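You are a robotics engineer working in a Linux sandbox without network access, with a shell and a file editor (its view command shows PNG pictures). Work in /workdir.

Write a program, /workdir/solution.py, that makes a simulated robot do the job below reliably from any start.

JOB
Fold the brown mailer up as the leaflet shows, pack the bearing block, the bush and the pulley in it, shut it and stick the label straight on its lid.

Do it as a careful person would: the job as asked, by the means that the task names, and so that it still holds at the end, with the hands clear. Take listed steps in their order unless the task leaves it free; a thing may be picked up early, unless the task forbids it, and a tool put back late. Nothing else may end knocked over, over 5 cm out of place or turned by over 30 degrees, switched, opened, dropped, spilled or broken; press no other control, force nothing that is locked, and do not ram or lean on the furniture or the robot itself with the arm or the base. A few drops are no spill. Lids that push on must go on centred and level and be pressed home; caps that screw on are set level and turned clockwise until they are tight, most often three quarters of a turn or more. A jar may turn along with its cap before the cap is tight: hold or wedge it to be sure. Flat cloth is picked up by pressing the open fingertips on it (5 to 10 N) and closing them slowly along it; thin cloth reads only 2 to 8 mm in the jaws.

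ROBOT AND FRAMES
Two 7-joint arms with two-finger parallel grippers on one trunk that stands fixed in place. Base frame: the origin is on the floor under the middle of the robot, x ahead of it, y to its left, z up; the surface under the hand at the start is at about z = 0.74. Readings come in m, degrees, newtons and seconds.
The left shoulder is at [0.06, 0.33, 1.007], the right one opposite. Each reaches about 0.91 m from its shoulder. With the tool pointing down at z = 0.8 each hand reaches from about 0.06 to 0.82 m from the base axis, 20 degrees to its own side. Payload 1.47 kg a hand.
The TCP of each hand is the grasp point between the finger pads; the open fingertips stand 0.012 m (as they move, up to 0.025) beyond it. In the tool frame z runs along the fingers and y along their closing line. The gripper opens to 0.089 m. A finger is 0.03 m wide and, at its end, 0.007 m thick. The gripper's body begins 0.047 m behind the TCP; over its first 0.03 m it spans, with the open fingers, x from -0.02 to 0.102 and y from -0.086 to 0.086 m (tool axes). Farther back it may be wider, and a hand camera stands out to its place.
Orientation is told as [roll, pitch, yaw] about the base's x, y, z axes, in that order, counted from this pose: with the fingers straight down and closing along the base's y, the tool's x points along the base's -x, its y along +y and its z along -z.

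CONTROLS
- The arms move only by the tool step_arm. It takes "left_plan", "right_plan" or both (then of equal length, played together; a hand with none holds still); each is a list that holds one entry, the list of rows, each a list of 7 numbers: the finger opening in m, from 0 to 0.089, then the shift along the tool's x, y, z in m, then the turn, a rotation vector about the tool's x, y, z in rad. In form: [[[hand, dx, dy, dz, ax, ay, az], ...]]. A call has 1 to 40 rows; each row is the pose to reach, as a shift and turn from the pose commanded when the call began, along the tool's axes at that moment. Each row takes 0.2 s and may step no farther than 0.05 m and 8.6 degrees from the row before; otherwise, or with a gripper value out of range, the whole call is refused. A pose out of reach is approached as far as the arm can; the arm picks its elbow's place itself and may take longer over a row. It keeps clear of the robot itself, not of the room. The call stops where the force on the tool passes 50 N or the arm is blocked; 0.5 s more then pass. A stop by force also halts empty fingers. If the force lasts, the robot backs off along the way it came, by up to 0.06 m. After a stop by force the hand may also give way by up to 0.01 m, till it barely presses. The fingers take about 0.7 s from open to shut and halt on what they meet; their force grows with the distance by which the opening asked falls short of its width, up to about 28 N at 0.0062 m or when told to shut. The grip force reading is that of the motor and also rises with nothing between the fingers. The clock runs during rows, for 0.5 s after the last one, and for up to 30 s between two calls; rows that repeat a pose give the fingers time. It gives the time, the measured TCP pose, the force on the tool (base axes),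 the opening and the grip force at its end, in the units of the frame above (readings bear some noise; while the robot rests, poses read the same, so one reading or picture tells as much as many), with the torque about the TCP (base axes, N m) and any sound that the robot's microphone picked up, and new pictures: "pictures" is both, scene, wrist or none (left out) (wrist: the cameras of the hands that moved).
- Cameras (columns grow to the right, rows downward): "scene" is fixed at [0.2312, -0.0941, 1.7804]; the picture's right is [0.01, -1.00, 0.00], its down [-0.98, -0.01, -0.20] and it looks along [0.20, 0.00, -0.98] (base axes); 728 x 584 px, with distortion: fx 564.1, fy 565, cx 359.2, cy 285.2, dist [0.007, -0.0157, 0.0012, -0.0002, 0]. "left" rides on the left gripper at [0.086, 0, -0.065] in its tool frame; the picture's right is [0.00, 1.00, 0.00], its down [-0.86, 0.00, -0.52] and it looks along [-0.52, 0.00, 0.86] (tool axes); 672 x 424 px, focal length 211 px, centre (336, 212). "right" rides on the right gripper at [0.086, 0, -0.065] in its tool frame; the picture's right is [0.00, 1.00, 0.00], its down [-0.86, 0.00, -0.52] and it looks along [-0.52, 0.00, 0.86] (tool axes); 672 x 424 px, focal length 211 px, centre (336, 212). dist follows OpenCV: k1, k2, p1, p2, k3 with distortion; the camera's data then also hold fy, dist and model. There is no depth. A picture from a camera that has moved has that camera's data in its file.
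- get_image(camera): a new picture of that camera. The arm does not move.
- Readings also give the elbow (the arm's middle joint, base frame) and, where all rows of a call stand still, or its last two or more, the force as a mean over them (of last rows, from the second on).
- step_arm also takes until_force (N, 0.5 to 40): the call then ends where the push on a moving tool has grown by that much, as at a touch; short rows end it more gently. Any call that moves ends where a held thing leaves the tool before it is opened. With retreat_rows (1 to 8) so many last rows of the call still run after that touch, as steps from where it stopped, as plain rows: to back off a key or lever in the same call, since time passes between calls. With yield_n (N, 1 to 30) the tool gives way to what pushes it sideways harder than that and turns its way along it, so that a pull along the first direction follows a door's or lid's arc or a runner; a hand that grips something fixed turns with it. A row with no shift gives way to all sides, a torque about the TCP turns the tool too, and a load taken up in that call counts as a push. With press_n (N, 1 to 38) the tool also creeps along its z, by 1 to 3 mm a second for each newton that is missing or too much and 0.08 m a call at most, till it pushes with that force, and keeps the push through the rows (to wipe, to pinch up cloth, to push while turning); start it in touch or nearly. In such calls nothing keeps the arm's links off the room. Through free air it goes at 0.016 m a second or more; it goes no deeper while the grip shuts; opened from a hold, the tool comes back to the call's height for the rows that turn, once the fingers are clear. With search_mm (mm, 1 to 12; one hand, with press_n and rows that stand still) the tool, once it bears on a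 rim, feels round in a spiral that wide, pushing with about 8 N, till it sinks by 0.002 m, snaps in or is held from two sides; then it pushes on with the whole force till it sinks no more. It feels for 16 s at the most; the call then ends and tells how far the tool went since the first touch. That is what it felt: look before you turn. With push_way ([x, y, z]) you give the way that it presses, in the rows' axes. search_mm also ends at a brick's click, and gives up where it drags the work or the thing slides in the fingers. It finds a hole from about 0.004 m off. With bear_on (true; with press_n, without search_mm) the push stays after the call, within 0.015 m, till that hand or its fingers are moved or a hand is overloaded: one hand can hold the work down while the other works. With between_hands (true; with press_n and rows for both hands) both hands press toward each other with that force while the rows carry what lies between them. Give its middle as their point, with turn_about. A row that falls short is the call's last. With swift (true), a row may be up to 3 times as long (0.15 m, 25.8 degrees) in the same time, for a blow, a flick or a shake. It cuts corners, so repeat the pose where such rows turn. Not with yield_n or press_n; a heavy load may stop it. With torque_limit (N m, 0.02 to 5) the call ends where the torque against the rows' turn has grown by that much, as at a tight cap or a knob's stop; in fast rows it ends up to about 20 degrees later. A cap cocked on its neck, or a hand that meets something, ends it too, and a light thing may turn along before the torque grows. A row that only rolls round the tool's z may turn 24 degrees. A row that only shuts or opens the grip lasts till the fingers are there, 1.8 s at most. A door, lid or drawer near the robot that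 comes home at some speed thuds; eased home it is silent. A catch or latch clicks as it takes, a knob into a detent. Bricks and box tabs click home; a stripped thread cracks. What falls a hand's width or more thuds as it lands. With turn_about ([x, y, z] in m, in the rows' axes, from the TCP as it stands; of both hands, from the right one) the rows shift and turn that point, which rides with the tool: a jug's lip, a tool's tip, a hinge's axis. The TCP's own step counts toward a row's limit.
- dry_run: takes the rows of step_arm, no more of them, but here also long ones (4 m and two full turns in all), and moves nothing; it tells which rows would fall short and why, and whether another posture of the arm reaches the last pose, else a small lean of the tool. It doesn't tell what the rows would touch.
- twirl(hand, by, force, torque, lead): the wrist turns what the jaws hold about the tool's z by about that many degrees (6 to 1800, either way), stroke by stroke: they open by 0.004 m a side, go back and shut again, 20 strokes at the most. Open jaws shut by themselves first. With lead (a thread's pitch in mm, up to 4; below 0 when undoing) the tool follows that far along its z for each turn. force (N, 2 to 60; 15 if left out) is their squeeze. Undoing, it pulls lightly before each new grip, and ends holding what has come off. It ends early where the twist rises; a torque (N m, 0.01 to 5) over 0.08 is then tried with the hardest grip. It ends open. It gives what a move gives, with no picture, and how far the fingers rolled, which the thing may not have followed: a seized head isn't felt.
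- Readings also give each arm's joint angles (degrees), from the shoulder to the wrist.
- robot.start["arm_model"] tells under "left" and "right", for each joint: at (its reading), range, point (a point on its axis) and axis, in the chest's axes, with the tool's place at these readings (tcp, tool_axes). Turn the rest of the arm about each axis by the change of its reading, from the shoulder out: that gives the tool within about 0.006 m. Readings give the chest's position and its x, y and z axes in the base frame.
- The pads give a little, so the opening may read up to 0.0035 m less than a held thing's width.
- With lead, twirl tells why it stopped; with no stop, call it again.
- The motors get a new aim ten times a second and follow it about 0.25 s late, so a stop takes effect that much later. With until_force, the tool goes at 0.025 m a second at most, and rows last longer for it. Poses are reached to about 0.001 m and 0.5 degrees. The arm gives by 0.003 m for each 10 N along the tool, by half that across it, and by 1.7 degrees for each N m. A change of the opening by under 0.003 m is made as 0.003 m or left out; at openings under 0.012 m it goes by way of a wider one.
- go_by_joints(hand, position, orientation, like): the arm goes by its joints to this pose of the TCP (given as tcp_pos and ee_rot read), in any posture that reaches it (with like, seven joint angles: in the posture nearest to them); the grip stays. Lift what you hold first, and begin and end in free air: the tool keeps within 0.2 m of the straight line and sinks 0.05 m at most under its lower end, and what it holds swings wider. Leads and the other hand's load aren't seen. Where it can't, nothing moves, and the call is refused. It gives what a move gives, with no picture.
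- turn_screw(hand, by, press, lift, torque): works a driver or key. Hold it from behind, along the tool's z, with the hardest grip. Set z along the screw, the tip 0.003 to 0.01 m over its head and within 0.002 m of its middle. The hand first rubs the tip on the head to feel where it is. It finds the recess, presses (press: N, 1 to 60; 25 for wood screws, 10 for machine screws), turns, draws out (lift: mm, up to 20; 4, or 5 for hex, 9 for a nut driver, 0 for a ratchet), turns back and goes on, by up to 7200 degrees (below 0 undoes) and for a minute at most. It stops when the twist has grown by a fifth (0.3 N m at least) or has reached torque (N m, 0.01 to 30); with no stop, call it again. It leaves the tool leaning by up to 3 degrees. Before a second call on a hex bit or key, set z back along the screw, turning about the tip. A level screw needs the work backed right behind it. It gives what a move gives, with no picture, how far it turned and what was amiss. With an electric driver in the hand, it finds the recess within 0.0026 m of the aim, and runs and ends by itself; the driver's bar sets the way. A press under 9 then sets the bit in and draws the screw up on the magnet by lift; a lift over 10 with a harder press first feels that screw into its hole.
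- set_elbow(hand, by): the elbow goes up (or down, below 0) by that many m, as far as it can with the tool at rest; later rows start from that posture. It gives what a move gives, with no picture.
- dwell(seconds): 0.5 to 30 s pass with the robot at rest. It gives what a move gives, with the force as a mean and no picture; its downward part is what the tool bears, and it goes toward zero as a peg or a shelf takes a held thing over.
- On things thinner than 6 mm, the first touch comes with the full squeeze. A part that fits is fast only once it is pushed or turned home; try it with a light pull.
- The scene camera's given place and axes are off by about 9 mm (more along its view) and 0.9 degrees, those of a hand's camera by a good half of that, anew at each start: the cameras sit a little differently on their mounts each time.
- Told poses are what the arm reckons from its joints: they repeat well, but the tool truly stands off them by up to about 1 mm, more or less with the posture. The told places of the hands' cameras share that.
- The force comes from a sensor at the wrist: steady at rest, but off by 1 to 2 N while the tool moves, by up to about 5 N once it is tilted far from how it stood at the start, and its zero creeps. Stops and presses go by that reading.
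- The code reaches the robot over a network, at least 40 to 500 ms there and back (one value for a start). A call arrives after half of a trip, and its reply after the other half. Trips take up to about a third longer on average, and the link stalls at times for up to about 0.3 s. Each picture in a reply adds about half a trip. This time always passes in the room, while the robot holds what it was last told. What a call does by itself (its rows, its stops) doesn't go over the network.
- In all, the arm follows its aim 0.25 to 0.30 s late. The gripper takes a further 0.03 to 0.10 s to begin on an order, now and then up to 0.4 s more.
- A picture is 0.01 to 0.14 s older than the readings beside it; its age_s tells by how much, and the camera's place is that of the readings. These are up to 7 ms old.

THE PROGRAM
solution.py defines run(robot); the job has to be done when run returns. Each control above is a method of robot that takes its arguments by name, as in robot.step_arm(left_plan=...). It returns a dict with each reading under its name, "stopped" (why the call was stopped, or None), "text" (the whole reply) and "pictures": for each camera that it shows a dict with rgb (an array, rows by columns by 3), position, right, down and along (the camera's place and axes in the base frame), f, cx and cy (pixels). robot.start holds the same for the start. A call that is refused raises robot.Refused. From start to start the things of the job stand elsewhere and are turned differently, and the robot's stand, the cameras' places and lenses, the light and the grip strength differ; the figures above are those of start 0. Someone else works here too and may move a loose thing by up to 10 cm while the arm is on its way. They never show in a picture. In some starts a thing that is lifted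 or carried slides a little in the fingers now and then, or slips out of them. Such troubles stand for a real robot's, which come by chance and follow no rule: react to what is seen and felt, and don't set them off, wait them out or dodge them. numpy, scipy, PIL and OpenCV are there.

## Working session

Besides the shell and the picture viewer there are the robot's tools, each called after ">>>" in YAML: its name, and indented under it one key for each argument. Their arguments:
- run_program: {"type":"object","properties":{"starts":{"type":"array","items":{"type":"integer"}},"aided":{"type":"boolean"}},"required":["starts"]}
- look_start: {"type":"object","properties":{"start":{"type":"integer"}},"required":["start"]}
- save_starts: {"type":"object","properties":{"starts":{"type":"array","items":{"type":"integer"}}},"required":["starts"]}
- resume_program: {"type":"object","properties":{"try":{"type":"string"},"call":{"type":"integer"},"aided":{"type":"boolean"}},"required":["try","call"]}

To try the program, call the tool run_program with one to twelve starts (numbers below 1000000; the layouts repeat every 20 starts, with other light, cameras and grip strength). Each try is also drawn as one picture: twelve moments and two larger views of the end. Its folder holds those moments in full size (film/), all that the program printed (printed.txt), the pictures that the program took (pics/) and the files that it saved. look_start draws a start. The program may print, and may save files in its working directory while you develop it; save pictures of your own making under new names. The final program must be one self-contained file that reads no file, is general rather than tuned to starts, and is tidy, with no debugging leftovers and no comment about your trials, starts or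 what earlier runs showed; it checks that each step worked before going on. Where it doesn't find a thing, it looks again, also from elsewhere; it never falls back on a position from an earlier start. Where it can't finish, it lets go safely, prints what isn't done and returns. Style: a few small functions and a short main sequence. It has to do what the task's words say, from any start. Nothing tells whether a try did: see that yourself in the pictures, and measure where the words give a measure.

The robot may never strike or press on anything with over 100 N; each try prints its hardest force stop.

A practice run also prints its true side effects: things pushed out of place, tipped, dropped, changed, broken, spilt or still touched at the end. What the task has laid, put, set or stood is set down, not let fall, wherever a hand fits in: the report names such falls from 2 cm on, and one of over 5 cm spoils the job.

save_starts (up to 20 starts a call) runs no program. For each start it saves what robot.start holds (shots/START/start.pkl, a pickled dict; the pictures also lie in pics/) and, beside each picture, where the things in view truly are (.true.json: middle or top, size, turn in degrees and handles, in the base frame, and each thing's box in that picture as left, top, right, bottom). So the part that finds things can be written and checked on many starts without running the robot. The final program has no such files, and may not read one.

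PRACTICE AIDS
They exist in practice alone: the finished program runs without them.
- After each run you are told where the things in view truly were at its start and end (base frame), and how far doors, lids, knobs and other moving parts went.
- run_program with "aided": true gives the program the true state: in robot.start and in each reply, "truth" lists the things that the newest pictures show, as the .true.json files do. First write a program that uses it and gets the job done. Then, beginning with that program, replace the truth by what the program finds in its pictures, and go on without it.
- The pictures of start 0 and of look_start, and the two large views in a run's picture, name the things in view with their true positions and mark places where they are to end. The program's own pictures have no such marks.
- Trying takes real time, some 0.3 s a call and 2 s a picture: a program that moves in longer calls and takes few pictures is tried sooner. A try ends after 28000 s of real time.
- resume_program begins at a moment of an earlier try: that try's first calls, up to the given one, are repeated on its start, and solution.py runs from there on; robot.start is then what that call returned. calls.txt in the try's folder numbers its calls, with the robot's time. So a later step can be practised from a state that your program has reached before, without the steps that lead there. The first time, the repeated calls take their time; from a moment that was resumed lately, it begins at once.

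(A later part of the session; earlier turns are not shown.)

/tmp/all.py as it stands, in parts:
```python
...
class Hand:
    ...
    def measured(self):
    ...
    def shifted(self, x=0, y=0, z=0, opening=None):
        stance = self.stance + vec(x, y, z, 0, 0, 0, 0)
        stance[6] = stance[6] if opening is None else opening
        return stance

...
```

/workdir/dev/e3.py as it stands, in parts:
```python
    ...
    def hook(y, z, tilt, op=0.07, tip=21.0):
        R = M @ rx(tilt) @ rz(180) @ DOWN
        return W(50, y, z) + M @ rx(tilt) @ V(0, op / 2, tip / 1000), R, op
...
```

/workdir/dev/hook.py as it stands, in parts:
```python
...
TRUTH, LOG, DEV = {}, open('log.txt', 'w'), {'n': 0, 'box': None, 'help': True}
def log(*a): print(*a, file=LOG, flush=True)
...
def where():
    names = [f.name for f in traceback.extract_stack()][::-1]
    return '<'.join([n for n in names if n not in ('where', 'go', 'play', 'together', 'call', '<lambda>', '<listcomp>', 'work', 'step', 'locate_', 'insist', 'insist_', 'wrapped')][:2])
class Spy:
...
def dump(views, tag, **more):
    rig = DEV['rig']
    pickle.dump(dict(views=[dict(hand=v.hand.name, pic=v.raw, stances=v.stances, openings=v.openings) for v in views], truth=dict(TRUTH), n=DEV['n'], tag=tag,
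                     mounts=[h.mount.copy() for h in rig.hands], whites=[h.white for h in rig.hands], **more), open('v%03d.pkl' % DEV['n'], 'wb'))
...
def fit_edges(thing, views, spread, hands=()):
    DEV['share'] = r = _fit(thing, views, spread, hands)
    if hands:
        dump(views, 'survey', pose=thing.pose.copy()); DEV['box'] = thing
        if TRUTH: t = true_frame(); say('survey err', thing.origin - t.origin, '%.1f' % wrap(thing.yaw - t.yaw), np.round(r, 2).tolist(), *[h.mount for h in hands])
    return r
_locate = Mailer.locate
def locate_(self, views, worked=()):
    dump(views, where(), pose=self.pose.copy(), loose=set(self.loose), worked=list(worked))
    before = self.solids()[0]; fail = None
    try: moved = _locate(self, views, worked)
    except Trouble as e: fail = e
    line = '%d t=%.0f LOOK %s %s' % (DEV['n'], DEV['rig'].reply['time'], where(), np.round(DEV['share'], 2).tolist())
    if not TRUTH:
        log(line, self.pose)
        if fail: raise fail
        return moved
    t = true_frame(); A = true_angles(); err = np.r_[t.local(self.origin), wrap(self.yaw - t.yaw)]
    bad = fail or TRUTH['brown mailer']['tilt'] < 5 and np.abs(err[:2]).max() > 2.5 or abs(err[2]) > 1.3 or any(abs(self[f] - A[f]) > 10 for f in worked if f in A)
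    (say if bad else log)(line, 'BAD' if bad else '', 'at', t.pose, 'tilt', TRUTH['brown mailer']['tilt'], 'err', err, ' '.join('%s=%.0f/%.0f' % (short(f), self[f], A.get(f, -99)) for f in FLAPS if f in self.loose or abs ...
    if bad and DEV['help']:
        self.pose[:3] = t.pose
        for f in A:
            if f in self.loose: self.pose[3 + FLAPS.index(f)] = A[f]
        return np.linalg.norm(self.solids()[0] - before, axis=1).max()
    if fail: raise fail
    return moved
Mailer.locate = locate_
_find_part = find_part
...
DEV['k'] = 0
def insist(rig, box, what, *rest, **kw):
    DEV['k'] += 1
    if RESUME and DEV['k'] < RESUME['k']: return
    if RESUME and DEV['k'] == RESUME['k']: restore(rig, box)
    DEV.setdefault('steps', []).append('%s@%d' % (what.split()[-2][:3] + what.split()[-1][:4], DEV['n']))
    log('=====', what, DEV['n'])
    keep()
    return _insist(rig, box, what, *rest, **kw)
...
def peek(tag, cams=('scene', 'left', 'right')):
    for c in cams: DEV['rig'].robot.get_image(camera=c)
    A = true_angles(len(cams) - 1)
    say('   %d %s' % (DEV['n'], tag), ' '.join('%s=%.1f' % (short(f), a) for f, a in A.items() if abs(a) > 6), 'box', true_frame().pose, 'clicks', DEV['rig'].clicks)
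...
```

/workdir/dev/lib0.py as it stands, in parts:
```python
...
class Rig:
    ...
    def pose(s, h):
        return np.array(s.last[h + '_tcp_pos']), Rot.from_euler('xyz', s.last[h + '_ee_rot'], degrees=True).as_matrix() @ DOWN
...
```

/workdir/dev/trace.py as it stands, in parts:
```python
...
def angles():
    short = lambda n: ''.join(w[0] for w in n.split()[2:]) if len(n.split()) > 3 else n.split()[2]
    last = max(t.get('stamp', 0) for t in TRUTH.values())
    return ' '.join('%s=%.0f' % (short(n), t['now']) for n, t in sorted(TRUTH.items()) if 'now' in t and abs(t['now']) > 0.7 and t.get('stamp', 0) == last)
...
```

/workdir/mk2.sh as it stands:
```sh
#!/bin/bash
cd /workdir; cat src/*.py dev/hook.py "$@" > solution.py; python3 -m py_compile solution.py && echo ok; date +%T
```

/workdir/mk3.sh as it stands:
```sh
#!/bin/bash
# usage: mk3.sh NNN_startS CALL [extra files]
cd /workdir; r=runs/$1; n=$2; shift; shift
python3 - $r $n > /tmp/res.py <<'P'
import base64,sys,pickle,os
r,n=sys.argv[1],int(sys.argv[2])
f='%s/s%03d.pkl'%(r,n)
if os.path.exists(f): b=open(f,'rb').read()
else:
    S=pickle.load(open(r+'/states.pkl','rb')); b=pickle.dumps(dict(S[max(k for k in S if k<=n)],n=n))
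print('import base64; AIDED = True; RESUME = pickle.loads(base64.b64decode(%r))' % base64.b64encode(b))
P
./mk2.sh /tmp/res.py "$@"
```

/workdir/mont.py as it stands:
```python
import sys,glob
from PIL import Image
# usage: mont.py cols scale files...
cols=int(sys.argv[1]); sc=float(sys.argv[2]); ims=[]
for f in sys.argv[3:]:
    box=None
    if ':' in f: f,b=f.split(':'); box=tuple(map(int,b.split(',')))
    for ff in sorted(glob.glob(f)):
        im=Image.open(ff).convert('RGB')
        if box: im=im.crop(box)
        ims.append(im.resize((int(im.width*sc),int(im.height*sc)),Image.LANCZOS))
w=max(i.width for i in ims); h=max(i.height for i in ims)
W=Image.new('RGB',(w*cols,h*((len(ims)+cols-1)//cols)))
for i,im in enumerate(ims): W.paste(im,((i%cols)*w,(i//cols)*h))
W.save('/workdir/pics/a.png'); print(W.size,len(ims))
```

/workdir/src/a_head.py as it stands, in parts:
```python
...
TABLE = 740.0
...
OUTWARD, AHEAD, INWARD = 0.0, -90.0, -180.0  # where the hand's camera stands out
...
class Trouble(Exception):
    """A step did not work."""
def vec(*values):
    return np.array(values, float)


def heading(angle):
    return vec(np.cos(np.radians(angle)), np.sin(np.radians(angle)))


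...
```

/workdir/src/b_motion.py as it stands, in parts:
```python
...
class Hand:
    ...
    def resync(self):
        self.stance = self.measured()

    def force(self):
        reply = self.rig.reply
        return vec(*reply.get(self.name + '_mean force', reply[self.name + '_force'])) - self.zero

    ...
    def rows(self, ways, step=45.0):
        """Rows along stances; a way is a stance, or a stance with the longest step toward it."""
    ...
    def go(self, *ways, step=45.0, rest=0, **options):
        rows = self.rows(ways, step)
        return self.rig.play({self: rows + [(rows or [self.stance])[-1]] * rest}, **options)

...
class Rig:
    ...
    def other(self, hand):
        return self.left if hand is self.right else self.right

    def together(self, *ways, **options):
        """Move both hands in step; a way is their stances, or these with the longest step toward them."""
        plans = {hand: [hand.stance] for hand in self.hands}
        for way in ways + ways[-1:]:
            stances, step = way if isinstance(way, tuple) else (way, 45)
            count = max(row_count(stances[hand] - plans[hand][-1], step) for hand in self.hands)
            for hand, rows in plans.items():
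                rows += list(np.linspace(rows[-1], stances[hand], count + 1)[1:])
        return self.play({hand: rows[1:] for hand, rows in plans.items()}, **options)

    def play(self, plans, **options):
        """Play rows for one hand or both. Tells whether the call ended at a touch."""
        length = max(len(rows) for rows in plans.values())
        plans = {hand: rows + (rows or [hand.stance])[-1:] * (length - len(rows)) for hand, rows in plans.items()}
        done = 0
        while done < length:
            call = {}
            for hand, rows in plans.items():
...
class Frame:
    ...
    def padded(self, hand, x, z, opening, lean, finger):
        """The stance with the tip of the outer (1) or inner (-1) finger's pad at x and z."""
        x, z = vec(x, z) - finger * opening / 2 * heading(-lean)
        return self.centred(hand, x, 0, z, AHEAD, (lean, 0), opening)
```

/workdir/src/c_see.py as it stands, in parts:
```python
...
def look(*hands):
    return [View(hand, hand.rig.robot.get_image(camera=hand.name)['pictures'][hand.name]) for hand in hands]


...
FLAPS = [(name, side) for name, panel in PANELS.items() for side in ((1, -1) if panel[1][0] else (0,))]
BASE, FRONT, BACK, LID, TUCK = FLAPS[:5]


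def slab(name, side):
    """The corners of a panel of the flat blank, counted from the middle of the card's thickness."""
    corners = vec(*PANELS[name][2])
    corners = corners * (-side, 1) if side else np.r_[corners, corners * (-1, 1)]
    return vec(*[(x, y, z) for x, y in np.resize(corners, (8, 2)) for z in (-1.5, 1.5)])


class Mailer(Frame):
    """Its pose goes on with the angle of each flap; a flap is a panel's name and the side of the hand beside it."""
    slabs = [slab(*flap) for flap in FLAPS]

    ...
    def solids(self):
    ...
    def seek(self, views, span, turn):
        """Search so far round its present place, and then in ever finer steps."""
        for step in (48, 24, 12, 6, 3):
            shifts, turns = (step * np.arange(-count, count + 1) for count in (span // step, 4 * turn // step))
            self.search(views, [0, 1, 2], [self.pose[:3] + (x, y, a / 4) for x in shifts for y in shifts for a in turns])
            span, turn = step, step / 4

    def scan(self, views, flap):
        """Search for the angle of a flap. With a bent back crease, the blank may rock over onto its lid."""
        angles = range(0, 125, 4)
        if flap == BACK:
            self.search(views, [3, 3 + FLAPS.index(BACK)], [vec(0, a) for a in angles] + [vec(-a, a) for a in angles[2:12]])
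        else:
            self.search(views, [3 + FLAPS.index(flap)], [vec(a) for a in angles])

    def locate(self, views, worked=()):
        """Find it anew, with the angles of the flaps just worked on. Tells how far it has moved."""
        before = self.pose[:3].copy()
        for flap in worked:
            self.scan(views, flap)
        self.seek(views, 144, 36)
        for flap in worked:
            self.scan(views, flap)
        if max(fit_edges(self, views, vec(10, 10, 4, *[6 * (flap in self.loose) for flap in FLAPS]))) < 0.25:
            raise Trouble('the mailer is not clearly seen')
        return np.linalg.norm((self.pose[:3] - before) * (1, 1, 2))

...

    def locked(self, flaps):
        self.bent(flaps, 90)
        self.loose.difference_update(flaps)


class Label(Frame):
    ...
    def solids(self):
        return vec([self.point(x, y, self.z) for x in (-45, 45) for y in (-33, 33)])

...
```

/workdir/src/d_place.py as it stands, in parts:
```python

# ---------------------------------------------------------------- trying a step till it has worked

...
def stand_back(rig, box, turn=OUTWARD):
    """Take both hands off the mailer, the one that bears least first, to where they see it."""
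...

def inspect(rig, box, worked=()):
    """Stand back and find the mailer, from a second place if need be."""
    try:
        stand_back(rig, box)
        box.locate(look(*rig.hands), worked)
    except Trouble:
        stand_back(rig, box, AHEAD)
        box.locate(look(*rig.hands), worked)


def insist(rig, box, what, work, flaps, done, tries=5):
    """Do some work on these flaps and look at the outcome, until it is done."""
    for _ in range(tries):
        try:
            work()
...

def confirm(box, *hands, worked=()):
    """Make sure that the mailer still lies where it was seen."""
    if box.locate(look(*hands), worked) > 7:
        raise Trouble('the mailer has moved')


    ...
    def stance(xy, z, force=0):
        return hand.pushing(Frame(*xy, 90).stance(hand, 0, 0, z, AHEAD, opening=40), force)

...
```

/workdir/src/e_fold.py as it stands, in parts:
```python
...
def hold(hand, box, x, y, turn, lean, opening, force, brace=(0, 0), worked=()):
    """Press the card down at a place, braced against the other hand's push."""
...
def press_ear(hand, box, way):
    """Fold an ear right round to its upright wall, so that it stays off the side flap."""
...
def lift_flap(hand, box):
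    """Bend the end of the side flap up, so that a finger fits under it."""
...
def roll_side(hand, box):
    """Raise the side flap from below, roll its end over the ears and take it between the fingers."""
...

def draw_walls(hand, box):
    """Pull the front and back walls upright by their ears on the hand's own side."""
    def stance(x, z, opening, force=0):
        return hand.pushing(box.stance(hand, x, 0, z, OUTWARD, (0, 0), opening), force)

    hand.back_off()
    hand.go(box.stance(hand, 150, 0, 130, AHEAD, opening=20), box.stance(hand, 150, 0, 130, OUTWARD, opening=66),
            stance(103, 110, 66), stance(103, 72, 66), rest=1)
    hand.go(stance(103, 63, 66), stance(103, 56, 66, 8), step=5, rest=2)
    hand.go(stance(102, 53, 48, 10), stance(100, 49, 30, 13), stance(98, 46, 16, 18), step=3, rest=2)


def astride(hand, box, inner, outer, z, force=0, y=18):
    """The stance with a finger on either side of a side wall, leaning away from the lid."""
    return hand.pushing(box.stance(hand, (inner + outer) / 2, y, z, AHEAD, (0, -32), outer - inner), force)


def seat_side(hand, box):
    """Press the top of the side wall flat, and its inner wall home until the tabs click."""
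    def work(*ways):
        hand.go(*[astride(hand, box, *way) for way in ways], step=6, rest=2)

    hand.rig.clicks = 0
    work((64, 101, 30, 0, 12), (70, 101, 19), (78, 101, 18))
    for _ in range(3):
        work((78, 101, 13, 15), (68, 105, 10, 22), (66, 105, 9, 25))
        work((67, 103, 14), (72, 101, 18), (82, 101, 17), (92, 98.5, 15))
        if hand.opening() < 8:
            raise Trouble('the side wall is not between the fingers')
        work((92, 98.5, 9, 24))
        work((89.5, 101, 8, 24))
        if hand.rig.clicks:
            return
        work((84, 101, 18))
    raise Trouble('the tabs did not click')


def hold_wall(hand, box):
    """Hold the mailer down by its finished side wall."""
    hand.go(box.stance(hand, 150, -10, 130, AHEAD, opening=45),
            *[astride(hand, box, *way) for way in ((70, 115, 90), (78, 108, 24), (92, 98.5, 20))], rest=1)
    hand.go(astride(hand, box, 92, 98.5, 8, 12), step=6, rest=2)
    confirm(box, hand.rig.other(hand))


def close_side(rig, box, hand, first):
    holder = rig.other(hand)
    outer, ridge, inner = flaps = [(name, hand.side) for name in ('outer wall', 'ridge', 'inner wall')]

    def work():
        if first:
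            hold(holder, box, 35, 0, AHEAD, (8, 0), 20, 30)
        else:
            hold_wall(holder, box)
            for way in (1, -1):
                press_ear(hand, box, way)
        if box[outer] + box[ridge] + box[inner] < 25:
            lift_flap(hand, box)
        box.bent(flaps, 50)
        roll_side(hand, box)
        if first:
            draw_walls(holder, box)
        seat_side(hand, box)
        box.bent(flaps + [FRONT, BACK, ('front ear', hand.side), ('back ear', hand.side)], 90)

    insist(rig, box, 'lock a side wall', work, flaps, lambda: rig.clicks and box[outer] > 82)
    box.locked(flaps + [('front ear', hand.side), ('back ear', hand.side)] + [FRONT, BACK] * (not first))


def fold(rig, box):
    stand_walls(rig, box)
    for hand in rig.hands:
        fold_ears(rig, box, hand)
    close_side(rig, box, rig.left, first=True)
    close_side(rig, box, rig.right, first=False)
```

```bash
cd /workdir && mkdir -p old/src2 && cp src/*.py old/src2/ && python3 - <<'E'
def sub(f, a, b):
    s=open(f).read(); assert s.count(a)==1,(f,a,s.count(a)); open(f,'w').write(s.replace(a,b))
def between(f, a, b, new):
    s=open(f).read(); i=s.index(a); j=s.index(b,i) if b else len(s); open(f,'w').write(s[:i]+new+s[j:])

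sub('src/b_motion.py', """            for hand, rows in plans.items():
                hand.stance = rows[done - 1].copy()
                if stopped or short:
                    hand.resync()
            if short:
                raise Trouble('a pose is out of reach')
            if 'held thing left' in stopped:
                done -= 1
""", """            for hand, rows in plans.items():
                hand.stance = rows[done - 1].copy()
            if 'held thing left' in stopped:  # a stop also takes the load off the idle hand
                plans = {hand: plans.get(hand, [hand.stance] * length) for hand in self.hands}
            for hand in self.hands if stopped else plans if short else ():
                hand.resync()
            if short:
                raise Trouble('a pose is out of reach')
            if 'held thing left' in stopped:
                done -= 1
""")

sub('src/c_see.py', """        angles = range(0, 125, 4)
        if flap == BACK:
            self.search(views, [3, 3 + FLAPS.index(BACK)], [vec(0, a) for a in angles] + [vec(-a, a) for a in angles[2:12]])
        else:
            self.search(views, [3 + FLAPS.index(flap)], [vec(a) for a in angles])
""", """        angles = range(0, 125, 4)
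        if flap == BACK:
            self.search(views, places([BASE, BACK]), [vec(0, a) for a in angles] + [vec(-a, a) for a in angles[2:12]])
        elif flap[0] == 'outer wall':
            self.search(views, places(side_flaps(flap[1])), np.linspace(ROLL[:-1], ROLL[1:], 4).reshape(-1, 3))
        else:
            self.search(views, places([flap]), [vec(a) for a in angles])
""")
sub('src/c_see.py', """BASE, FRONT, BACK, LID, TUCK = FLAPS[:5]

""", """BASE, FRONT, BACK, LID, TUCK = FLAPS[:5]
ROLL = vec((0, 0, 0), (0, 0, 20), (20, 0, 20), (42, 5, 40), (50, 10, 65), (51, 36, 75), (90, 90, 90))  # stages of a side flap


def side_flaps(side):
    return [(name, side) for name in ('outer wall', 'ridge', 'inner wall')]


def places(flaps):
    \"\"\"Where the angles of these flaps stand in the mailer's pose.\"\"\"
    return [3 + FLAPS.index(flap) for flap in flaps]

""")
between('src/c_see.py', "    def locate(self", "    def locked(", '''    def locate(self, views, worked=(), turn=36):
        """Find it anew, with the angles of the flaps just worked on. Tells whether it is clearly seen."""
        before = self.pose.copy()
        for flap in worked:
            self.scan(views, flap)
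        self.seek(views, 144, turn)
        for flap in worked:
            self.scan(views, flap)
        seen = max(fit_edges(self, views, vec(10, 10, 4, *[6 * (flap in self.loose) for flap in FLAPS]))) > 0.25
        if not seen:
            self.pose[:] = before
        return seen

    def bent(self, flaps, angle):
        """Note the angle at which flaps should now stand."""
        self.loose.update(flaps)
        self.pose[places(flaps)] = angle

''')
between('src/d_place.py', "def inspect(", "def insist(", '''def inspect(rig, box, worked=()):
    """Stand back and find the mailer, from other places and in a wider search if need be."""
    for turn, search in ((OUTWARD, 36), (AHEAD, 36), (OUTWARD, 180), (AHEAD, 180)):
        try:
            stand_back(rig, box, turn)
        except Trouble as trouble:
            print(f'stand back: {trouble}')
            continue
        if box.locate(look(*rig.hands), worked, search):
            return
    raise Trouble('lost sight of the mailer')


''')
between('src/d_place.py', "def confirm(", "# ------", '''def moved(box, *hands, worked=()):
    """Look at the mailer again. Tells whether it no longer lies where it was seen."""
    before = box.pose[:3].copy()
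    box.locate(look(*hands), worked)
    return np.linalg.norm((box.pose[:3] - before) * (1, 1, 2)) > 7


def confirm(box, *hands, worked=()):
    if moved(box, *hands, worked=worked):
        raise Trouble('the mailer has moved')


''')
sub('src/e_fold.py', "def draw_walls(hand, box):", '''def raise_side(hand, box):
    """Push a half-rolled side flap upright again and take it between the fingers."""
    def outer(angle, opening=75, lean=45, radius=45):
        return box.padded(hand, *(vec(101, 1.5) + radius * heading(angle)), opening, lean, 1)

    hand.go(outer(45, radius=170), outer(14, radius=125), outer(18, radius=95), rest=1)
    hand.go(*[outer(angle) for angle in (40, 55, 70, 80, 90)], outer(90, 58, 25), outer(90, 51, 0),
            box.padded(hand, 102.5, 37, 42.5, 0, 1), step=10, rest=2)


def draw_walls(hand, box):''')
sub('src/e_fold.py', """            stance(103, 110, 66), stance(103, 72, 66), rest=1)
    hand.go(stance(103, 63, 66), stance(103, 56, 66, 8), step=5, rest=2)""", """            stance(103, 110, 72), stance(103, 72, 72), rest=1)
    hand.go(stance(103, 60, 72, 4), stance(103, 56, 66, 8), step=5, rest=2)""")
between('src/e_fold.py', "def seat_side(", "def hold_wall(", '''def seat_side(hand, box):
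    """Press the top of the side wall flat, and its inner wall home until the tabs click.

    The tabs meet their slots only while the fingers leave the wall a little play, so several gaps are tried.
    """
    def work(*ways, step=6):
        hand.go(*[astride(hand, box, *way) for way in ways], step=step, rest=2)

    work((64, 101, 30, 0, 12), (70, 101, 19), (78, 101, 18))
    work((78, 101, 13, 15), (68, 105, 10, 22), (66, 105, 9, 25))
    work((67, 103, 14), (72, 101, 18))
    for gap in (9, 10, 8, 9.5, 11, 7):
        pinch = 95 - gap / 2, 95 + gap / 2
        work((86, 104, 17))
        work((*pinch, 16))
        work((*pinch, 12, 8), (*pinch, 10, 24), step=1.5)
        if hand.force()[2] < 12:
            raise Trouble('the side wall is not between the fingers')
        if hand.rig.clicks < 2:
            work((88, 102, 10, 20), (88, 102, 12, 8), (*pinch, 10, 24), step=1.5)
        if hand.rig.clicks >= 2:
            return
    raise Trouble('the tabs did not click')


''')
between('src/e_fold.py', "def close_side(", "def fold(", '''def close_side(rig, box, hand, first):
    holder = rig.other(hand)
    flaps, ears = side_flaps(hand.side), [('front ear', hand.side), ('back ear', hand.side)]

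    def work():
        if first:
            hold(holder, box, 35, 0, AHEAD, (8, 0), 20, 30)
        else:
            hold_wall(holder, box)
        outer, ridge, inner = box.pose[places(flaps)]
        if outer > 15:
            raise_side(hand, box)
        else:
            for way in () if first else (1, -1):
                press_ear(hand, box, way)
            if outer + ridge + inner < 25:
                lift_flap(hand, box)
            box.bent(flaps, 50)
            roll_side(hand, box)
        if first:
            draw_walls(holder, box)
        seat_side(hand, box)
        box.bent(flaps + ears + [FRONT, BACK], 90)

    rig.clicks = 0
    insist(rig, box, 'lock a side wall', work, flaps[:1] + [FRONT, BACK] * first, lambda: rig.clicks >= 2 and box[flaps[0]] > 80)
    box.locked(flaps + ears + [FRONT, BACK] * (not first))


''')
sub('dev/hook.py', """def locate_(self, views, worked=()):
    dump(views, where(), pose=self.pose.copy(), loose=set(self.loose), worked=list(worked))
    before = self.solids()[0]; fail = None
    try: moved = _locate(self, views, worked)
    except Trouble as e: fail = e
""", """def locate_(self, views, worked=(), turn=36):
    dump(views, where(), pose=self.pose.copy(), loose=set(self.loose), worked=list(worked))
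    seen = _locate(self, views, worked, turn); fail = not seen
""")
sub('dev/hook.py', """        log(line, self.pose)
        if fail: raise fail
        return moved""", """        (log if seen else say)(line, self.pose)
        return seen""")
between('dev/hook.py', "    if bad and DEV['help']:", "Mailer.locate = locate_", "    return seen\n")
sub('dev/hook.py', "'locate_', 'insist',", "'locate_', 'moved', 'insist',")
E
cat > dev/x7.py <<'E'
def experiment(rig, box, parts, label, edge):
    box.bent(side_flaps(-1), 50)
    inspect(rig, box, side_flaps(-1)[:1] + [FRONT, BACK])
    close_side(rig, box, rig.left, first=True)
    close_side(rig, box, rig.right, first=False)
E
./mk3.sh 090_start0 207 dev/x7.py
```

```text
ok
13:47:58
```

>>> resume_program:
  try: "090_start0"
  call: 207
  aided: true

```text
start 0: the program ran to its end; ended at 355 s after 14 calls; force stops 0; side effects: none; picture: runs/093_start0/film.png
truly, at the start (base frame, m): brown mailer middle [0.572, -0.072, 0.741], turned 42.0 degrees; bearing block middle [0.329, 0.185, 0.748], turned -83.0 degrees; brown mailer inside top [0.57, -0.069, 0.743], turned 42.0 degrees; bush middle [0.418, 0.24, 0.748], turned 10.0 degrees; pulley middle [0.518, 0.296, 0.748], turned -79.0 degrees; label middle [0.547, -0.437, 0.815], turned -103.0 degrees; brown mailer left front ear middle [0.539, -0.214, 0.741], turned to -0.0 degrees (shut 90.0, open 0.0); brown mailer left outer wall middle [0.475, -0.159, 0.741], turned to -0.0 degrees (shut 90.0, open 0.0); brown mailer left wall top middle [0.449, -0.182, 0.741], turned to 0.0 degrees (shut 90.0, open 0.0); brown mailer front wall middle [0.629, -0.136, 0.741], turned to 0.0 degrees (shut 90.0, open 0.0); brown mailer left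 inner wall middle [0.424, -0.205, 0.741], turned to 0.0 degrees (shut 90.0, open 0.0); label feeder middle [0.596, -0.449, 0.777], turned -103.0 degrees; brown mailer left back ear middle [0.428, -0.088, 0.741], turned to 0.0 degrees (shut 90.0, open 0.0); brown mailer back wall middle [0.515, -0.008, 0.741], turned to -0.0 degrees (shut 90.0, open 0.0); brown mailer right front ear middle [0.717, -0.056, 0.741], turned to -0.0 degrees (shut 90.0, open 0.0); brown mailer tuck flap middle [0.406, 0.114, 0.741], turned to -0.0 degrees (shut 90.0, open 0.0)
truly, at the end (base frame, m): brown mailer middle [0.552, 0.274, 0.791], turned -168.0 degrees; bearing block middle [0.332, 0.34, 0.748], turned 0.0 degrees; brown mailer inside top [0.553, 0.271, 0.788], turned -168.0 degrees; bush middle [0.428, 0.38, 0.748], turned 12.0 degrees; pulley middle [0.541, 0.4, 0.748], turned -78.0 degrees; label middle [0.547, -0.437, 0.815], turned -103.0 degrees; brown mailer right front ear middle [0.457, 0.237, 0.844], turned to 75.0 degrees (shut 90.0, open 0.0); brown mailer right inner wall middle [0.457, 0.193, 0.817], turned to 75.8 degrees (shut 90.0, open 0.0); brown mailer front wall middle [0.553, 0.272, 0.862], turned to 71.7 degrees (shut 90.0, open 0.0); brown mailer right wall top middle [0.426, 0.199, 0.812], turned to 34.4 degrees (shut 90.0, open 0.0); brown mailer right outer wall middle [0.441, 0.228, 0.801], turned to 50.8 degrees (shut 90.0, open 0.0); brown mailer right back ear middle [0.463, 0.203, 0.765], turned to 73.6 degrees (shut 90.0, open 0.0); brown mailer right lid wing middle [0.472, 0.118, 0.742], turned to 0.7 degrees (shut 90.0, open 0.0); brown mailer back wall middle [0.563, 0.222, 0.742], turned to 66.5 degrees (shut 90.0, open 0.0); brown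 mailer left front ear middle [0.655, 0.278, 0.844], turned to 74.6 degrees (shut 90.0, open 0.0); brown mailer lid middle [0.58, 0.14, 0.742], turned to 0.6 degrees (shut 90.0, open 0.0)
truly, parts that move: brown mailer left front ear turns from 90 (shut) to 0 (open) degrees: -0 at the start, -0 to 77.8 on the way, 74.6 at the end; brown mailer left outer wall turns from 90 (shut) to 0 (open) degrees: -0 at the start, -0 to 0.8 on the way, 0.7 at the end; brown mailer left wall top turns from 90 (shut) to 0 (open) degrees: 0 at the start, -0.4 to 0 on the way, -0.4 at the end; brown mailer front wall turns from 90 (shut) to 0 (open) degrees: 0 at the start, 0 to 91.3 on the way, 71.7 at the end; brown mailer left inner wall turns from 90 (shut) to 0 (open) degrees: 0 at the start, 0 to 0 on the way, 0 at the end; brown mailer left back ear turns from 90 (shut) to 0 (open) degrees: 0 at the start, 0 to 75.2 on the way, 72.9 at the end; brown mailer back wall turns from 90 (shut) to 0 (open) degrees: -0 at the start, -0 to 85.7 on the way, 66.5 at the end; brown mailer right front ear turns from 90 (shut) to 0 (open) degrees: -0 at the start, -0 to 89.6 on the way, 75 at the end
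212 t=344 LOOK inspect<experiment [0.07, 0.06] BAD at [ 552.   274.  -168.4] tilt 67 err [ 139.9  265.9 -106.5] fw=67/72 bw=63/66 feR=73/75 feL=74/75 beR=72/73 beL=76/74 owL=50/51 rL=50/34 iwL=50/76
215 t=348 LOOK inspect<experiment [0.02, 0.04] BAD at [ 552.   274.  -168.4] tilt 67 err [ 139.9  265.9 -106.5] fw=67/72 bw=63/66 feR=73/75 feL=74/75 beR=72/73 beL=76/74 owL=50/51 rL=50/34 iwL=50/76
218 t=351 LOOK inspect<experiment [0.03, 0.1] BAD at [ 552.   274.  -168.4] tilt 67 err [ 139.9  265.9 -106.5] fw=67/72 bw=63/66 feR=73/75 feL=74/75 beR=72/73 beL=76/74 owL=50/51 rL=50/34 iwL=50/76
221 t=355 LOOK inspect<experiment [0.03, 0.0] BAD at [ 552.   274.  -168.4] tilt 67 err [ 139.9  265.9 -106.5] fw=67/72 bw=63/66 feR=73/75 feL=74/75 beR=72/73 beL=76/74 owL=50/51 rL=50/34 iwL=50/76
    inspect(rig, box, side_flaps(-1)[:1] + [FRONT, BACK])
    ~~~~~~~^^^^^^^^^^^^^^^^^^^^^^^^^^^^^^^^^^^^^^^^^^^^^^
  File "solution.py", line 601, in inspect
    raise Trouble('lost sight of the mailer')
<run_path>.Trouble: lost sight of the mailer

steps  end@221
label [147.3 695.6] yaw 65 [0.815, 0.816]
```

```bash
cd /workdir && head -8 runs/093_start0/log.txt | cut -c1-200; tail -16 runs/093_start0/calls.txt | cut -c1-200; ls runs/093_start0/film; python3 mont.py 3 0.7 runs/093_start0/film/09* runs/093_start0/film/1*
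```

```text
208 t=338 back_off<stand_back r tip [99.4  0.6] 100.0 err [-0.4  0.  -0. ] F [0.1 0.1] 1.0 op 16.3 q3 48 q7 129 
209 t=340 back_off<stand_back l tip [ 97.6 -34.2] 99.8 err [ 0.3 -0.4 -0.2] F [-0.7  1. ] 0.0 op 18.7 q3 6 q7 19 
210 t=344 stand_back<inspect l tip [200.8  -3.3] 170.2 err [-0.2 -0.7  0.2] F [-0.3  0.7] 0.6 op 88.8 q3 -8 q7 109 
210 t=344 stand_back<inspect r tip [197.  -37.4] 170.2 err [-0.5 -0.2  0.2] F [-0.1  0.1] 0.5 op 88.8 q3 41 q7 103 
212 t=344 LOOK inspect<experiment [0.07, 0.06] BAD at [ 552.   274.  -168.4] tilt 67 err [ 139.9  265.9 -106.5] fw=67/72 bw=63/66 feR=73/75 feL=74/75 beR=72/73 beL=76/74 owL=50/51 rL=50/34 iwL=50/76
213 t=348 stand_back<inspect l tip [200.6  -3. ] 170.2 err [-0.4 -0.4  0.2] F [ 0.1 -0.3] -0.0 op 88.8 q3 -8 q7 19 
213 t=348 stand_back<inspect r tip [197.3 -37.4] 169.7 err [-0.2 -0.2 -0.3] F [0.3 0.3] 0.4 op 88.8 q3 37 q7 14 
215 t=348 LOOK inspect<experiment [0.02, 0.04] BAD at [ 552.   274.  -168.4] tilt 67 err [ 139.9  265.9 -106.5] fw=67/72 bw=63/66 feR=73/75 feL=74/75 beR=72/73 beL=76/74 owL=50/51 rL=50/34 iwL=50/76
206 336.3 s step_arm
207 336.3 s get_image
208 337.8 s step_arm
209 340.0 s step_arm
210 344.1 s step_arm
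211 344.2 s get_image
212 344.3 s get_image
213 347.9 s step_arm
214 347.9 s get_image
215 348.1 s get_image
216 350.9 s step_arm
217 350.9 s get_image
218 351.1 s get_image
219 354.6 s step_arm
220 354.7 s get_image
221 354.8 s get_image
00_336s.png
01_336s.png
02_336s.png
03_336s.png
04_336s.png
05_336s.png
06_355s.png
07_355s.png
08_355s.png
09_355s.png
10_355s.png
11_355s.png
(1344, 280) 3
```

View /workdir/pics/a.png

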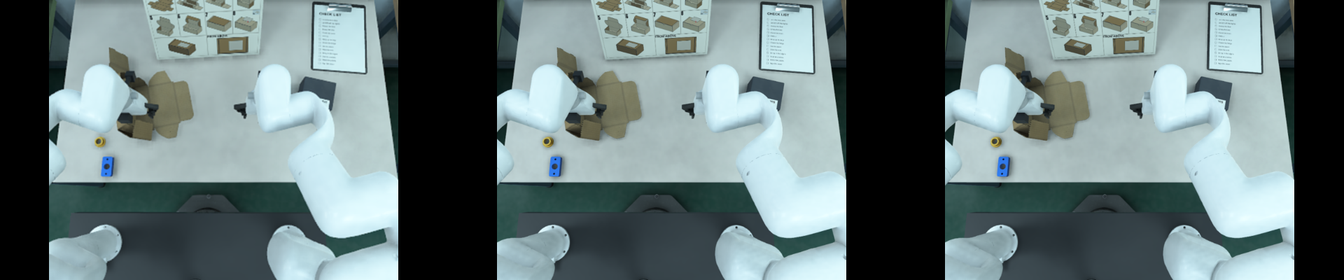

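```bash
cd /workdir && cat > ed.py <<'E'
def sub(f, a, b):
    s=open(f).read(); assert s.count(a)==1,(f,a,s.count(a)); open(f,'w').write(s.replace(a,b))
def between(f, a, b, new):
    s=open(f).read(); i=s.index(a); j=s.index(b,i) if b else len(s); open(f,'w').write(s[:i]+new+s[j:])
E
python3 - <<'E'
from ed import *
sub('src/e_fold.py', """        if first:
            draw_walls(holder, box)
        seat_side(hand, box)
        box.bent(""", """        try:
            if first:
                draw_walls(holder, box)
            seat_side(hand, box)
        finally:  # a wall that is not locked would spring open and wedge between the fingers
            hand.go(np.r_[hand.measured()[:6], 40] + vec(0, 0, 8, 0, 0, 0, 0), hand.shifted(z=TABLE + 45 - hand.stance[2], opening=89), step=8)
        box.bent(""")
E
cat > dev/x7.py <<'E'
def experiment(rig, box, parts, label, edge):
    box.bent(side_flaps(-1), 50)
    hand = rig.left
    hand.go(np.r_[hand.measured()[:6], 40] + vec(0, 0, 8, 0, 0, 0, 0), hand.shifted(z=TABLE + 45 - hand.stance[2], opening=89), step=8)
    peek('open', ('scene',))
    inspect(rig, box, side_flaps(-1)[:1] + [FRONT, BACK])
    close_side(rig, box, rig.left, first=True)
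    close_side(rig, box, rig.right, first=False)
E
./mk3.sh 090_start0 207 dev/x7.py
```

```text
ok
13:49:38
```

>>> resume_program:
  try: "090_start0"
  call: 207
  aided: true

```text
start 0: the program ran to its end; ended at 494 s after 67 calls; force stops 0; side effects: none; picture: runs/094_start0/film.png
truly, at the start (base frame, m): brown mailer middle [0.572, -0.072, 0.741], turned 42.0 degrees; bearing block middle [0.329, 0.185, 0.748], turned -83.0 degrees; brown mailer inside top [0.57, -0.069, 0.743], turned 42.0 degrees; bush middle [0.418, 0.24, 0.748], turned 10.0 degrees; pulley middle [0.518, 0.296, 0.748], turned -79.0 degrees; label middle [0.547, -0.437, 0.815], turned -103.0 degrees; brown mailer left front ear middle [0.539, -0.214, 0.741], turned to -0.0 degrees (shut 90.0, open 0.0); brown mailer left outer wall middle [0.475, -0.159, 0.741], turned to -0.0 degrees (shut 90.0, open 0.0); brown mailer left wall top middle [0.449, -0.182, 0.741], turned to 0.0 degrees (shut 90.0, open 0.0); brown mailer front wall middle [0.629, -0.136, 0.741], turned to 0.0 degrees (shut 90.0, open 0.0); brown mailer left inner wall middle [0.424, -0.205, 0.741], turned to 0.0 degrees (shut 90.0, open 0.0); label feeder middle [0.596, -0.449, 0.777], turned -103.0 degrees; brown mailer left back ear middle [0.428, -0.088, 0.741], turned to 0.0 degrees (shut 90.0, open 0.0); brown mailer back wall middle [0.515, -0.008, 0.741], turned to -0.0 degrees (shut 90.0, open 0.0); brown mailer right front ear middle [0.717, -0.056, 0.741], turned to -0.0 degrees (shut 90.0, open 0.0); brown mailer tuck flap middle [0.406, 0.114, 0.741], turned to -0.0 degrees (shut 90.0, open 0.0)
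truly, at the end (base frame, m): brown mailer middle [0.465, -0.009, 0.741], turned 85.0 degrees; bearing block middle [0.332, 0.34, 0.748], turned 0.0 degrees; brown mailer inside top [0.461, -0.009, 0.743], turned 85.0 degrees; bush middle [0.428, 0.38, 0.748], turned 12.0 degrees; pulley middle [0.541, 0.4, 0.748], turned -78.0 degrees; label middle [0.547, -0.437, 0.815], turned -103.0 degrees; brown mailer right lid wing middle [0.42, 0.105, 0.857], turned to -1.0 degrees (shut 90.0, open 0.0); brown mailer left lid wing middle [0.401, -0.115, 0.857], turned to -1.4 degrees (shut 90.0, open 0.0); brown mailer right wall top middle [0.473, 0.086, 0.805], turned to 84.3 degrees (shut 90.0, open 0.0); brown mailer left wall top middle [0.457, -0.104, 0.805], turned to 86.3 degrees (shut 90.0, open 0.0); brown mailer right outer wall middle [0.473, 0.089, 0.773], turned to 89.6 degrees (shut 90.0, open 0.0); brown mailer left front ear middle [0.487, -0.107, 0.771], turned to 89.5 degrees (shut 90.0, open 0.0); brown mailer left outer wall middle [0.456, -0.108, 0.773], turned to 89.6 degrees (shut 90.0, open 0.0); brown mailer right inner wall middle [0.472, 0.082, 0.774], turned to 95.0 degrees (shut 90.0, open 0.0); brown mailer left inner wall middle [0.457, -0.1, 0.774], turned to 93.0 degrees (shut 90.0, open 0.0); brown mailer right front ear middle [0.503, 0.083, 0.771], turned to 89.5 degrees (shut 90.0, open 0.0)
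truly, parts that move: brown mailer left front ear turns from 90 (shut) to 0 (open) degrees: -0 at the start, -0 to 165.9 on the way, 89.5 at the end; brown mailer left outer wall turns from 90 (shut) to 0 (open) degrees: -0 at the start, -0.4 to 90.4 on the way, 89.6 at the end; brown mailer left wall top turns from 90 (shut) to 0 (open) degrees: 0 at the start, -0.4 to 94 on the way, 86.3 at the end; brown mailer front wall turns from 90 (shut) to 0 (open) degrees: 0 at the start, 0 to 91.3 on the way, 90.4 at the end; brown mailer left inner wall turns from 90 (shut) to 0 (open) degrees: 0 at the start, 0 to 132.2 on the way, 93 at the end; brown mailer left back ear turns from 90 (shut) to 0 (open) degrees: 0 at the start, 0 to 158.8 on the way, 89.5 at the end; brown mailer back wall turns from 90 (shut) to 0 (open) degrees: -0 at the start, -0 to 87.8 on the way, 87.8 at the end; brown mailer right front ear turns from 90 (shut) to 0 (open) degrees: -0 at the start, -0 to 89.9 on the way, 89.5 at the end
   209 open bw=87.2 feR=77.8 feL=89.1 beR=75.3 owL=83.0 rL=41.0 iwL=88.8 box [466. -12.  86.] clicks 0
steps sidwall@214 sidwall@241 end@274
label [-420.1 -115.9] yaw -8 [0.815, 0.816]
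```

```bash
cd /workdir && cut -c1-210 runs/094_start0/log.txt | grep -v "lever\|lift_flap"
```

```text
208 t=339 experiment<run l tip [97.5 23.3] 45.6 err [-0.5 -0.6  0.6] F [-0.7  0.3] 1.1 op 88.8 q3 7 q7 19 
   209 open bw=87.2 feR=77.8 feL=89.1 beR=75.3 owL=83.0 rL=41.0 iwL=88.8 box [466. -12.  86.] clicks 0
210 t=340 back_off<stand_back l tip [ 97.4 -10.2] 99.9 err [-0.1  0.5 -0.1] F [-0.2  0.6] 0.5 op 88.3 q3 6 q7 19 
211 t=342 back_off<stand_back r tip [99.7  0.5] 99.5 err [ 0.1 -0.1 -0.5] F [0.4 0.2] 0.5 op 16.3 q3 48 q7 129 
212 t=347 stand_back<inspect l tip [200.8  -3.5] 170.7 err [-0.2 -0.8  0.7] F [0.  0.4] 0.6 op 88.3 q3 -8 q7 109 
212 t=347 stand_back<inspect r tip [197.  -37.1] 170.2 err [-0.5  0.1  0.2] F [0.5 0.7] 0.7 op 88.8 q3 41 q7 104 
214 t=347 LOOK inspect<experiment [0.63, 0.9]  at [466. -12.  86.] tilt 0 err [ 0.7 -0.7 -0.3] fw=72/-99 bw=66/-99 feR=73/75 feL=74/75 beR=74/74 beL=76/74 owL=50/49 rL=37/38 iwL=75/77
===== lock a side wall 214
215 t=352 hold<close_side r tip [35.3  0.2] 15.7 err [ 0.3  0.2 -0.6] F [-0.4 -1.1] -0.5 op 19.9 q3 42 q7 51 
216 t=353 hold<close_side r tip [34.9 -0.4] 5.3 err [-0.1 -0.4  0.5] F [-0.1 -0. ] 2.0 op 19.9 q3 40 q7 52 
217 t=356 bear<hold r tip [39.3  0.1] 1.3 err [-1.9 -7.6 15.2] F [ 4.8 -1.3] 28.9 op 19.7 q3 39 q7 52 
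218 t=358 bear<hold r tip [37.2  0.2] 0.5 err [-7.5 -6.9 15.8] F [-0.3 -0.1] 29.2 op 21.1 q3 40 q7 52 
219 t=358 LOOK confirm<hold [0.61]  at [466. -12.  86.] tilt 0 err [ 0.8 -1.1 -0.3] fw=72/70 bw=65/66 feR=73/75 feL=74/-99 beR=73/74 beL=76/-99 owL=50/-99 rL=37/38 iwL=75/77
220 t=362 raise_side<close_side l tip [165.2   0.7] 58.4 err [0.4 0.7 1.1] F [-0.6 -0. ] 0.1 op 75.6 q3 -14 q7 -50 
221 t=368 raise_side<close_side l tip [80.7  0.7] 37.9 err [-0.5  0.7  0.9] F [-0.4 -0.2] 0.5 op 43.7 q3 -19 q7 21 
223 t=370 back_off<draw_walls r tip [51.7  0.8] 99.4 err [ 0.5  0.  -0.6] F [ 0.3 -0.1] 0.3 op 19.7 q3 55 q7 40 
224 t=374 draw_walls<close_side r tip [103.   -0.3] 71.8 err [ 0.  -0.3 -0.2] F [-0.1  0.7] 0.1 op 71.5 q3 56 q7 138 
225 t=376 draw_walls<close_side r tip [103.2   0.2] 54.1 err [-1.2 -2.   3.1] F [0.  0.6] 6.9 op 66.7 q3 54 q7 140 
227 t=387 draw_walls<close_side r tip [100.6   0.7] 43.3 err [-0.5 -4.2  8.3] F [4.3 0.8] 19.5 op 15.6 q3 52 q7 141 
228 t=390 seat_side<close_side l tip [89.6 18.5] 26.2 err [0.1 0.5 0.3] F [-1.1 -0.2] 0.2 op 23.5 q3 -14 q7 11 
229 t=393 seat_side<close_side l tip [88.7 14.6] 17.3 err [ -0.8 -10.8  16.3] F [3.  1.8] 31.4 op 39.6 q3 -14 q7 11 
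230 t=395 seat_side<close_side l tip [86.6 18.3] 26.5 err [0.1 0.3 0.5] F [-1.1  0.4] 0.2 op 28.8 q3 -13 q7 12 
231 t=396 seat_side<close_side l tip [94.7 18.4] 24.5 err [-0.3  0.4 -0.4] F [-1.2  0.3] 0.3 op 17.5 q3 -13 q7 11 
232 t=398 seat_side<close_side l tip [94.7 18.7] 24.4 err [-0.3  0.7  0.4] F [-2.8 -0.6] 0.5 op 9.1 q3 -13 q7 11 
233 t=402 seat_side<close_side l tip [94.8 16.8] 19.5 err [-3.9 -8.3 16.8] F [-3.5  0.7] 30.6 op 9.6 q3 -13 q7 10 
234 t=407 seat_side<close_side l tip [95.  15.8] 16.5 err [-3.7 -9.2 13.5] F [-2.5  0.4] 25.1 op 9.6 q3 -13 q7 11 heard: click, click
235 t=410 close_side<experiment l tip [98.8 25.8] 45.6 err [0.1 0.8 0.6] F [-0.5 -0. ] 0.0 op 88.8 q3 -15 q7 10 
236 t=411 back_off<stand_back l tip [98.8 -7.1] 100.1 err [0.1 1.1 0.1] F [-0.4  0.3] 0.6 op 88.8 q3 -15 q7 12 
237 t=413 back_off<stand_back r tip [99.3  1.5] 98.5 err [-0.   0.8 -1.5] F [0.6 0. ] 0.6 op 16.3 q3 59 q7 132 
238 t=417 stand_back<inspect l tip [201.   -4.4] 169.7 err [ 0.1  0.6 -0.3] F [-0.5 -0. ] 0.4 op 88.8 q3 -31 q7 109 
238 t=417 stand_back<inspect r tip [198.3 -34.6] 168.5 err [ 0.4  0.2 -1.5] F [0.  0.6] 0.5 op 88.8 q3 53 q7 103 
241 t=419 LOOK inspect<close_side [0.83, 0.86]  at [463.  -11.   85.4] tilt 0 err [ 0.9 -0.3  0.2] fw=92/-99 bw=87/-99 feR=64/75 feL=89/90 beR=70/-99 beL=89/90 owL=89/90 rL=91/84 iwL=90/95
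===== lock a side wall 241
242 t=424 hold_wall<close_side l tip [94.7 18.2] 30.0 err [-0.6  0.2  2. ] F [-0.6  1.6] 4.9 op 9.6 q3 -19 q7 9 
243 t=426 hold_wall<close_side l tip [95.3 16.4] 18.9 err [-1.8 -5.2 10.5] F [0.5 2.2] 21.7 op 9.6 q3 -19 q7 8 
244 t=426 LOOK confirm<hold_wall [0.85]  at [463.  -10.   85.4] tilt 0 err [ 0.7 -1.4 -0.1] fw=92/91 bw=87/88 feR=63/75 beR=70/-99 rL=90/84 iwL=90/96
245 t=432 press_ear<close_side r tip [66.2 28.8] 32.8 err [ 0.2 -0.2  0.5] F [-0.1 -0.8] -0.2 op 0.0 q3 23 q7 33 
246 t=433 press_ear<close_side r tip [69.9 15.8] 106.7 err [-0.1  0.8  0.4] F [-1.1 -0. ] 0.1 op 0.0 q3 24 q7 32 
247 t=437 press_ear<close_side r tip [ 66.1 -28.5] 26.1 err [0.1 0.5 0.1] F [0.  0.4] -0.0 op 0.0 q3 22 q7 44 
248 t=439 press_ear<close_side r tip [ 69.6 -14.5] 99.8 err [-0.4  0.5 -0.2] F [-0.4 -0.3] -0.1 op 0.0 q3 24 q7 40 
259 t=456 roll_side<close_side r tip [218.6   0.1] 12.0 err [-0.5  0.1 -0.2] F [-0.2  0.3] 0.5 op 35.5 q3 10 q7 -24 
260 t=462 roll_side<close_side r tip [47.6  0.2] 111.5 err [-0.1  0.2  0.2] F [ 1.1 -0.3] 1.0 op 35.5 q3 19 q7 12 
261 t=467 roll_side<close_side r tip [81.3 -0.3] 37.5 err [ 0.1 -0.3  0.5] F [-0.3  0.1] 1.2 op 43.2 q3 11 q7 39 
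263 t=472 seat_side<close_side r tip [89.  18.1] 26.4 err [-0.5  0.1  0.4] F [-2.8  0.8] 0.5 op 23.5 q3 14 q7 26 
264 t=474 seat_side<close_side r tip [86.4 14.9] 16.3 err [-3.8 -9.6 14.5] F [-0.6  1.5] 28.9 op 37.2 q3 13 q7 26 
265 t=476 seat_side<close_side r tip [86.6 17.6] 25.6 err [ 0.1 -0.4 -0.4] F [-1.1  0.6] 0.2 op 28.8 q3 13 q7 26 
266 t=478 seat_side<close_side r tip [95.3 17.5] 25.3 err [ 0.3 -0.5  0.3] F [-0.8  0.6] 0.3 op 17.5 q3 13 q7 25 
267 t=479 seat_side<close_side r tip [95.2 17.6] 24.3 err [ 0.2 -0.4  0.4] F [-1.5 -0.2] 0.1 op 9.6 q3 13 q7 25 
268 t=483 seat_side<close_side r tip [95.  15.5] 16.5 err [-4.5 -8.7 13. ] F [-3.2 -0. ] 25.8 op 9.6 q3 13 q7 25 heard: click, click
269 t=486 close_side<experiment r tip [99.9 24.3] 45.1 err [0.4 0.1 0.1] F [-0.   0.5] 0.8 op 88.8 q3 13 q7 25 
270 t=487 back_off<stand_back r tip [100.3 -10.4] 100.5 err [ 0.5 -0.4  0.5] F [-0.   0.3] 0.6 op 88.8 q3 13 q7 25 
271 t=489 back_off<stand_back l tip [ 95.9 -35.6] 98.4 err [ 0.7 -0.2 -1.6] F [-0.3 -0.1] -0.9 op 18.0 q3 -18 q7 11 
272 t=493 stand_back<inspect l tip [201.5  -4.3] 169.8 err [ 0.5 -0.8 -0.2] F [-0.1 -0.2] -0.2 op 88.8 q3 -40 q7 109 
272 t=493 stand_back<inspect r tip [197.8 -36.3] 169.5 err [ 0.1  0.1 -0.5] F [0.5 0.4] 0.5 op 88.8 q3 2 q7 106 
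274 t=493 LOOK inspect<close_side [0.77, 0.89]  at [465.   -9.   85.4] tilt 0 err [ 0.4  0.4 -0.2] fw=91/-99 bw=90/-99 feR=90/90 beR=90/-99 owR=89/90 rR=91/86 rL=90/84 iwR=90/93 iwL=90/95
steps sidwall@214 sidwall@241 end@274
label [-420.1 -115.9] yaw -8 [0.815, 0.816]
```

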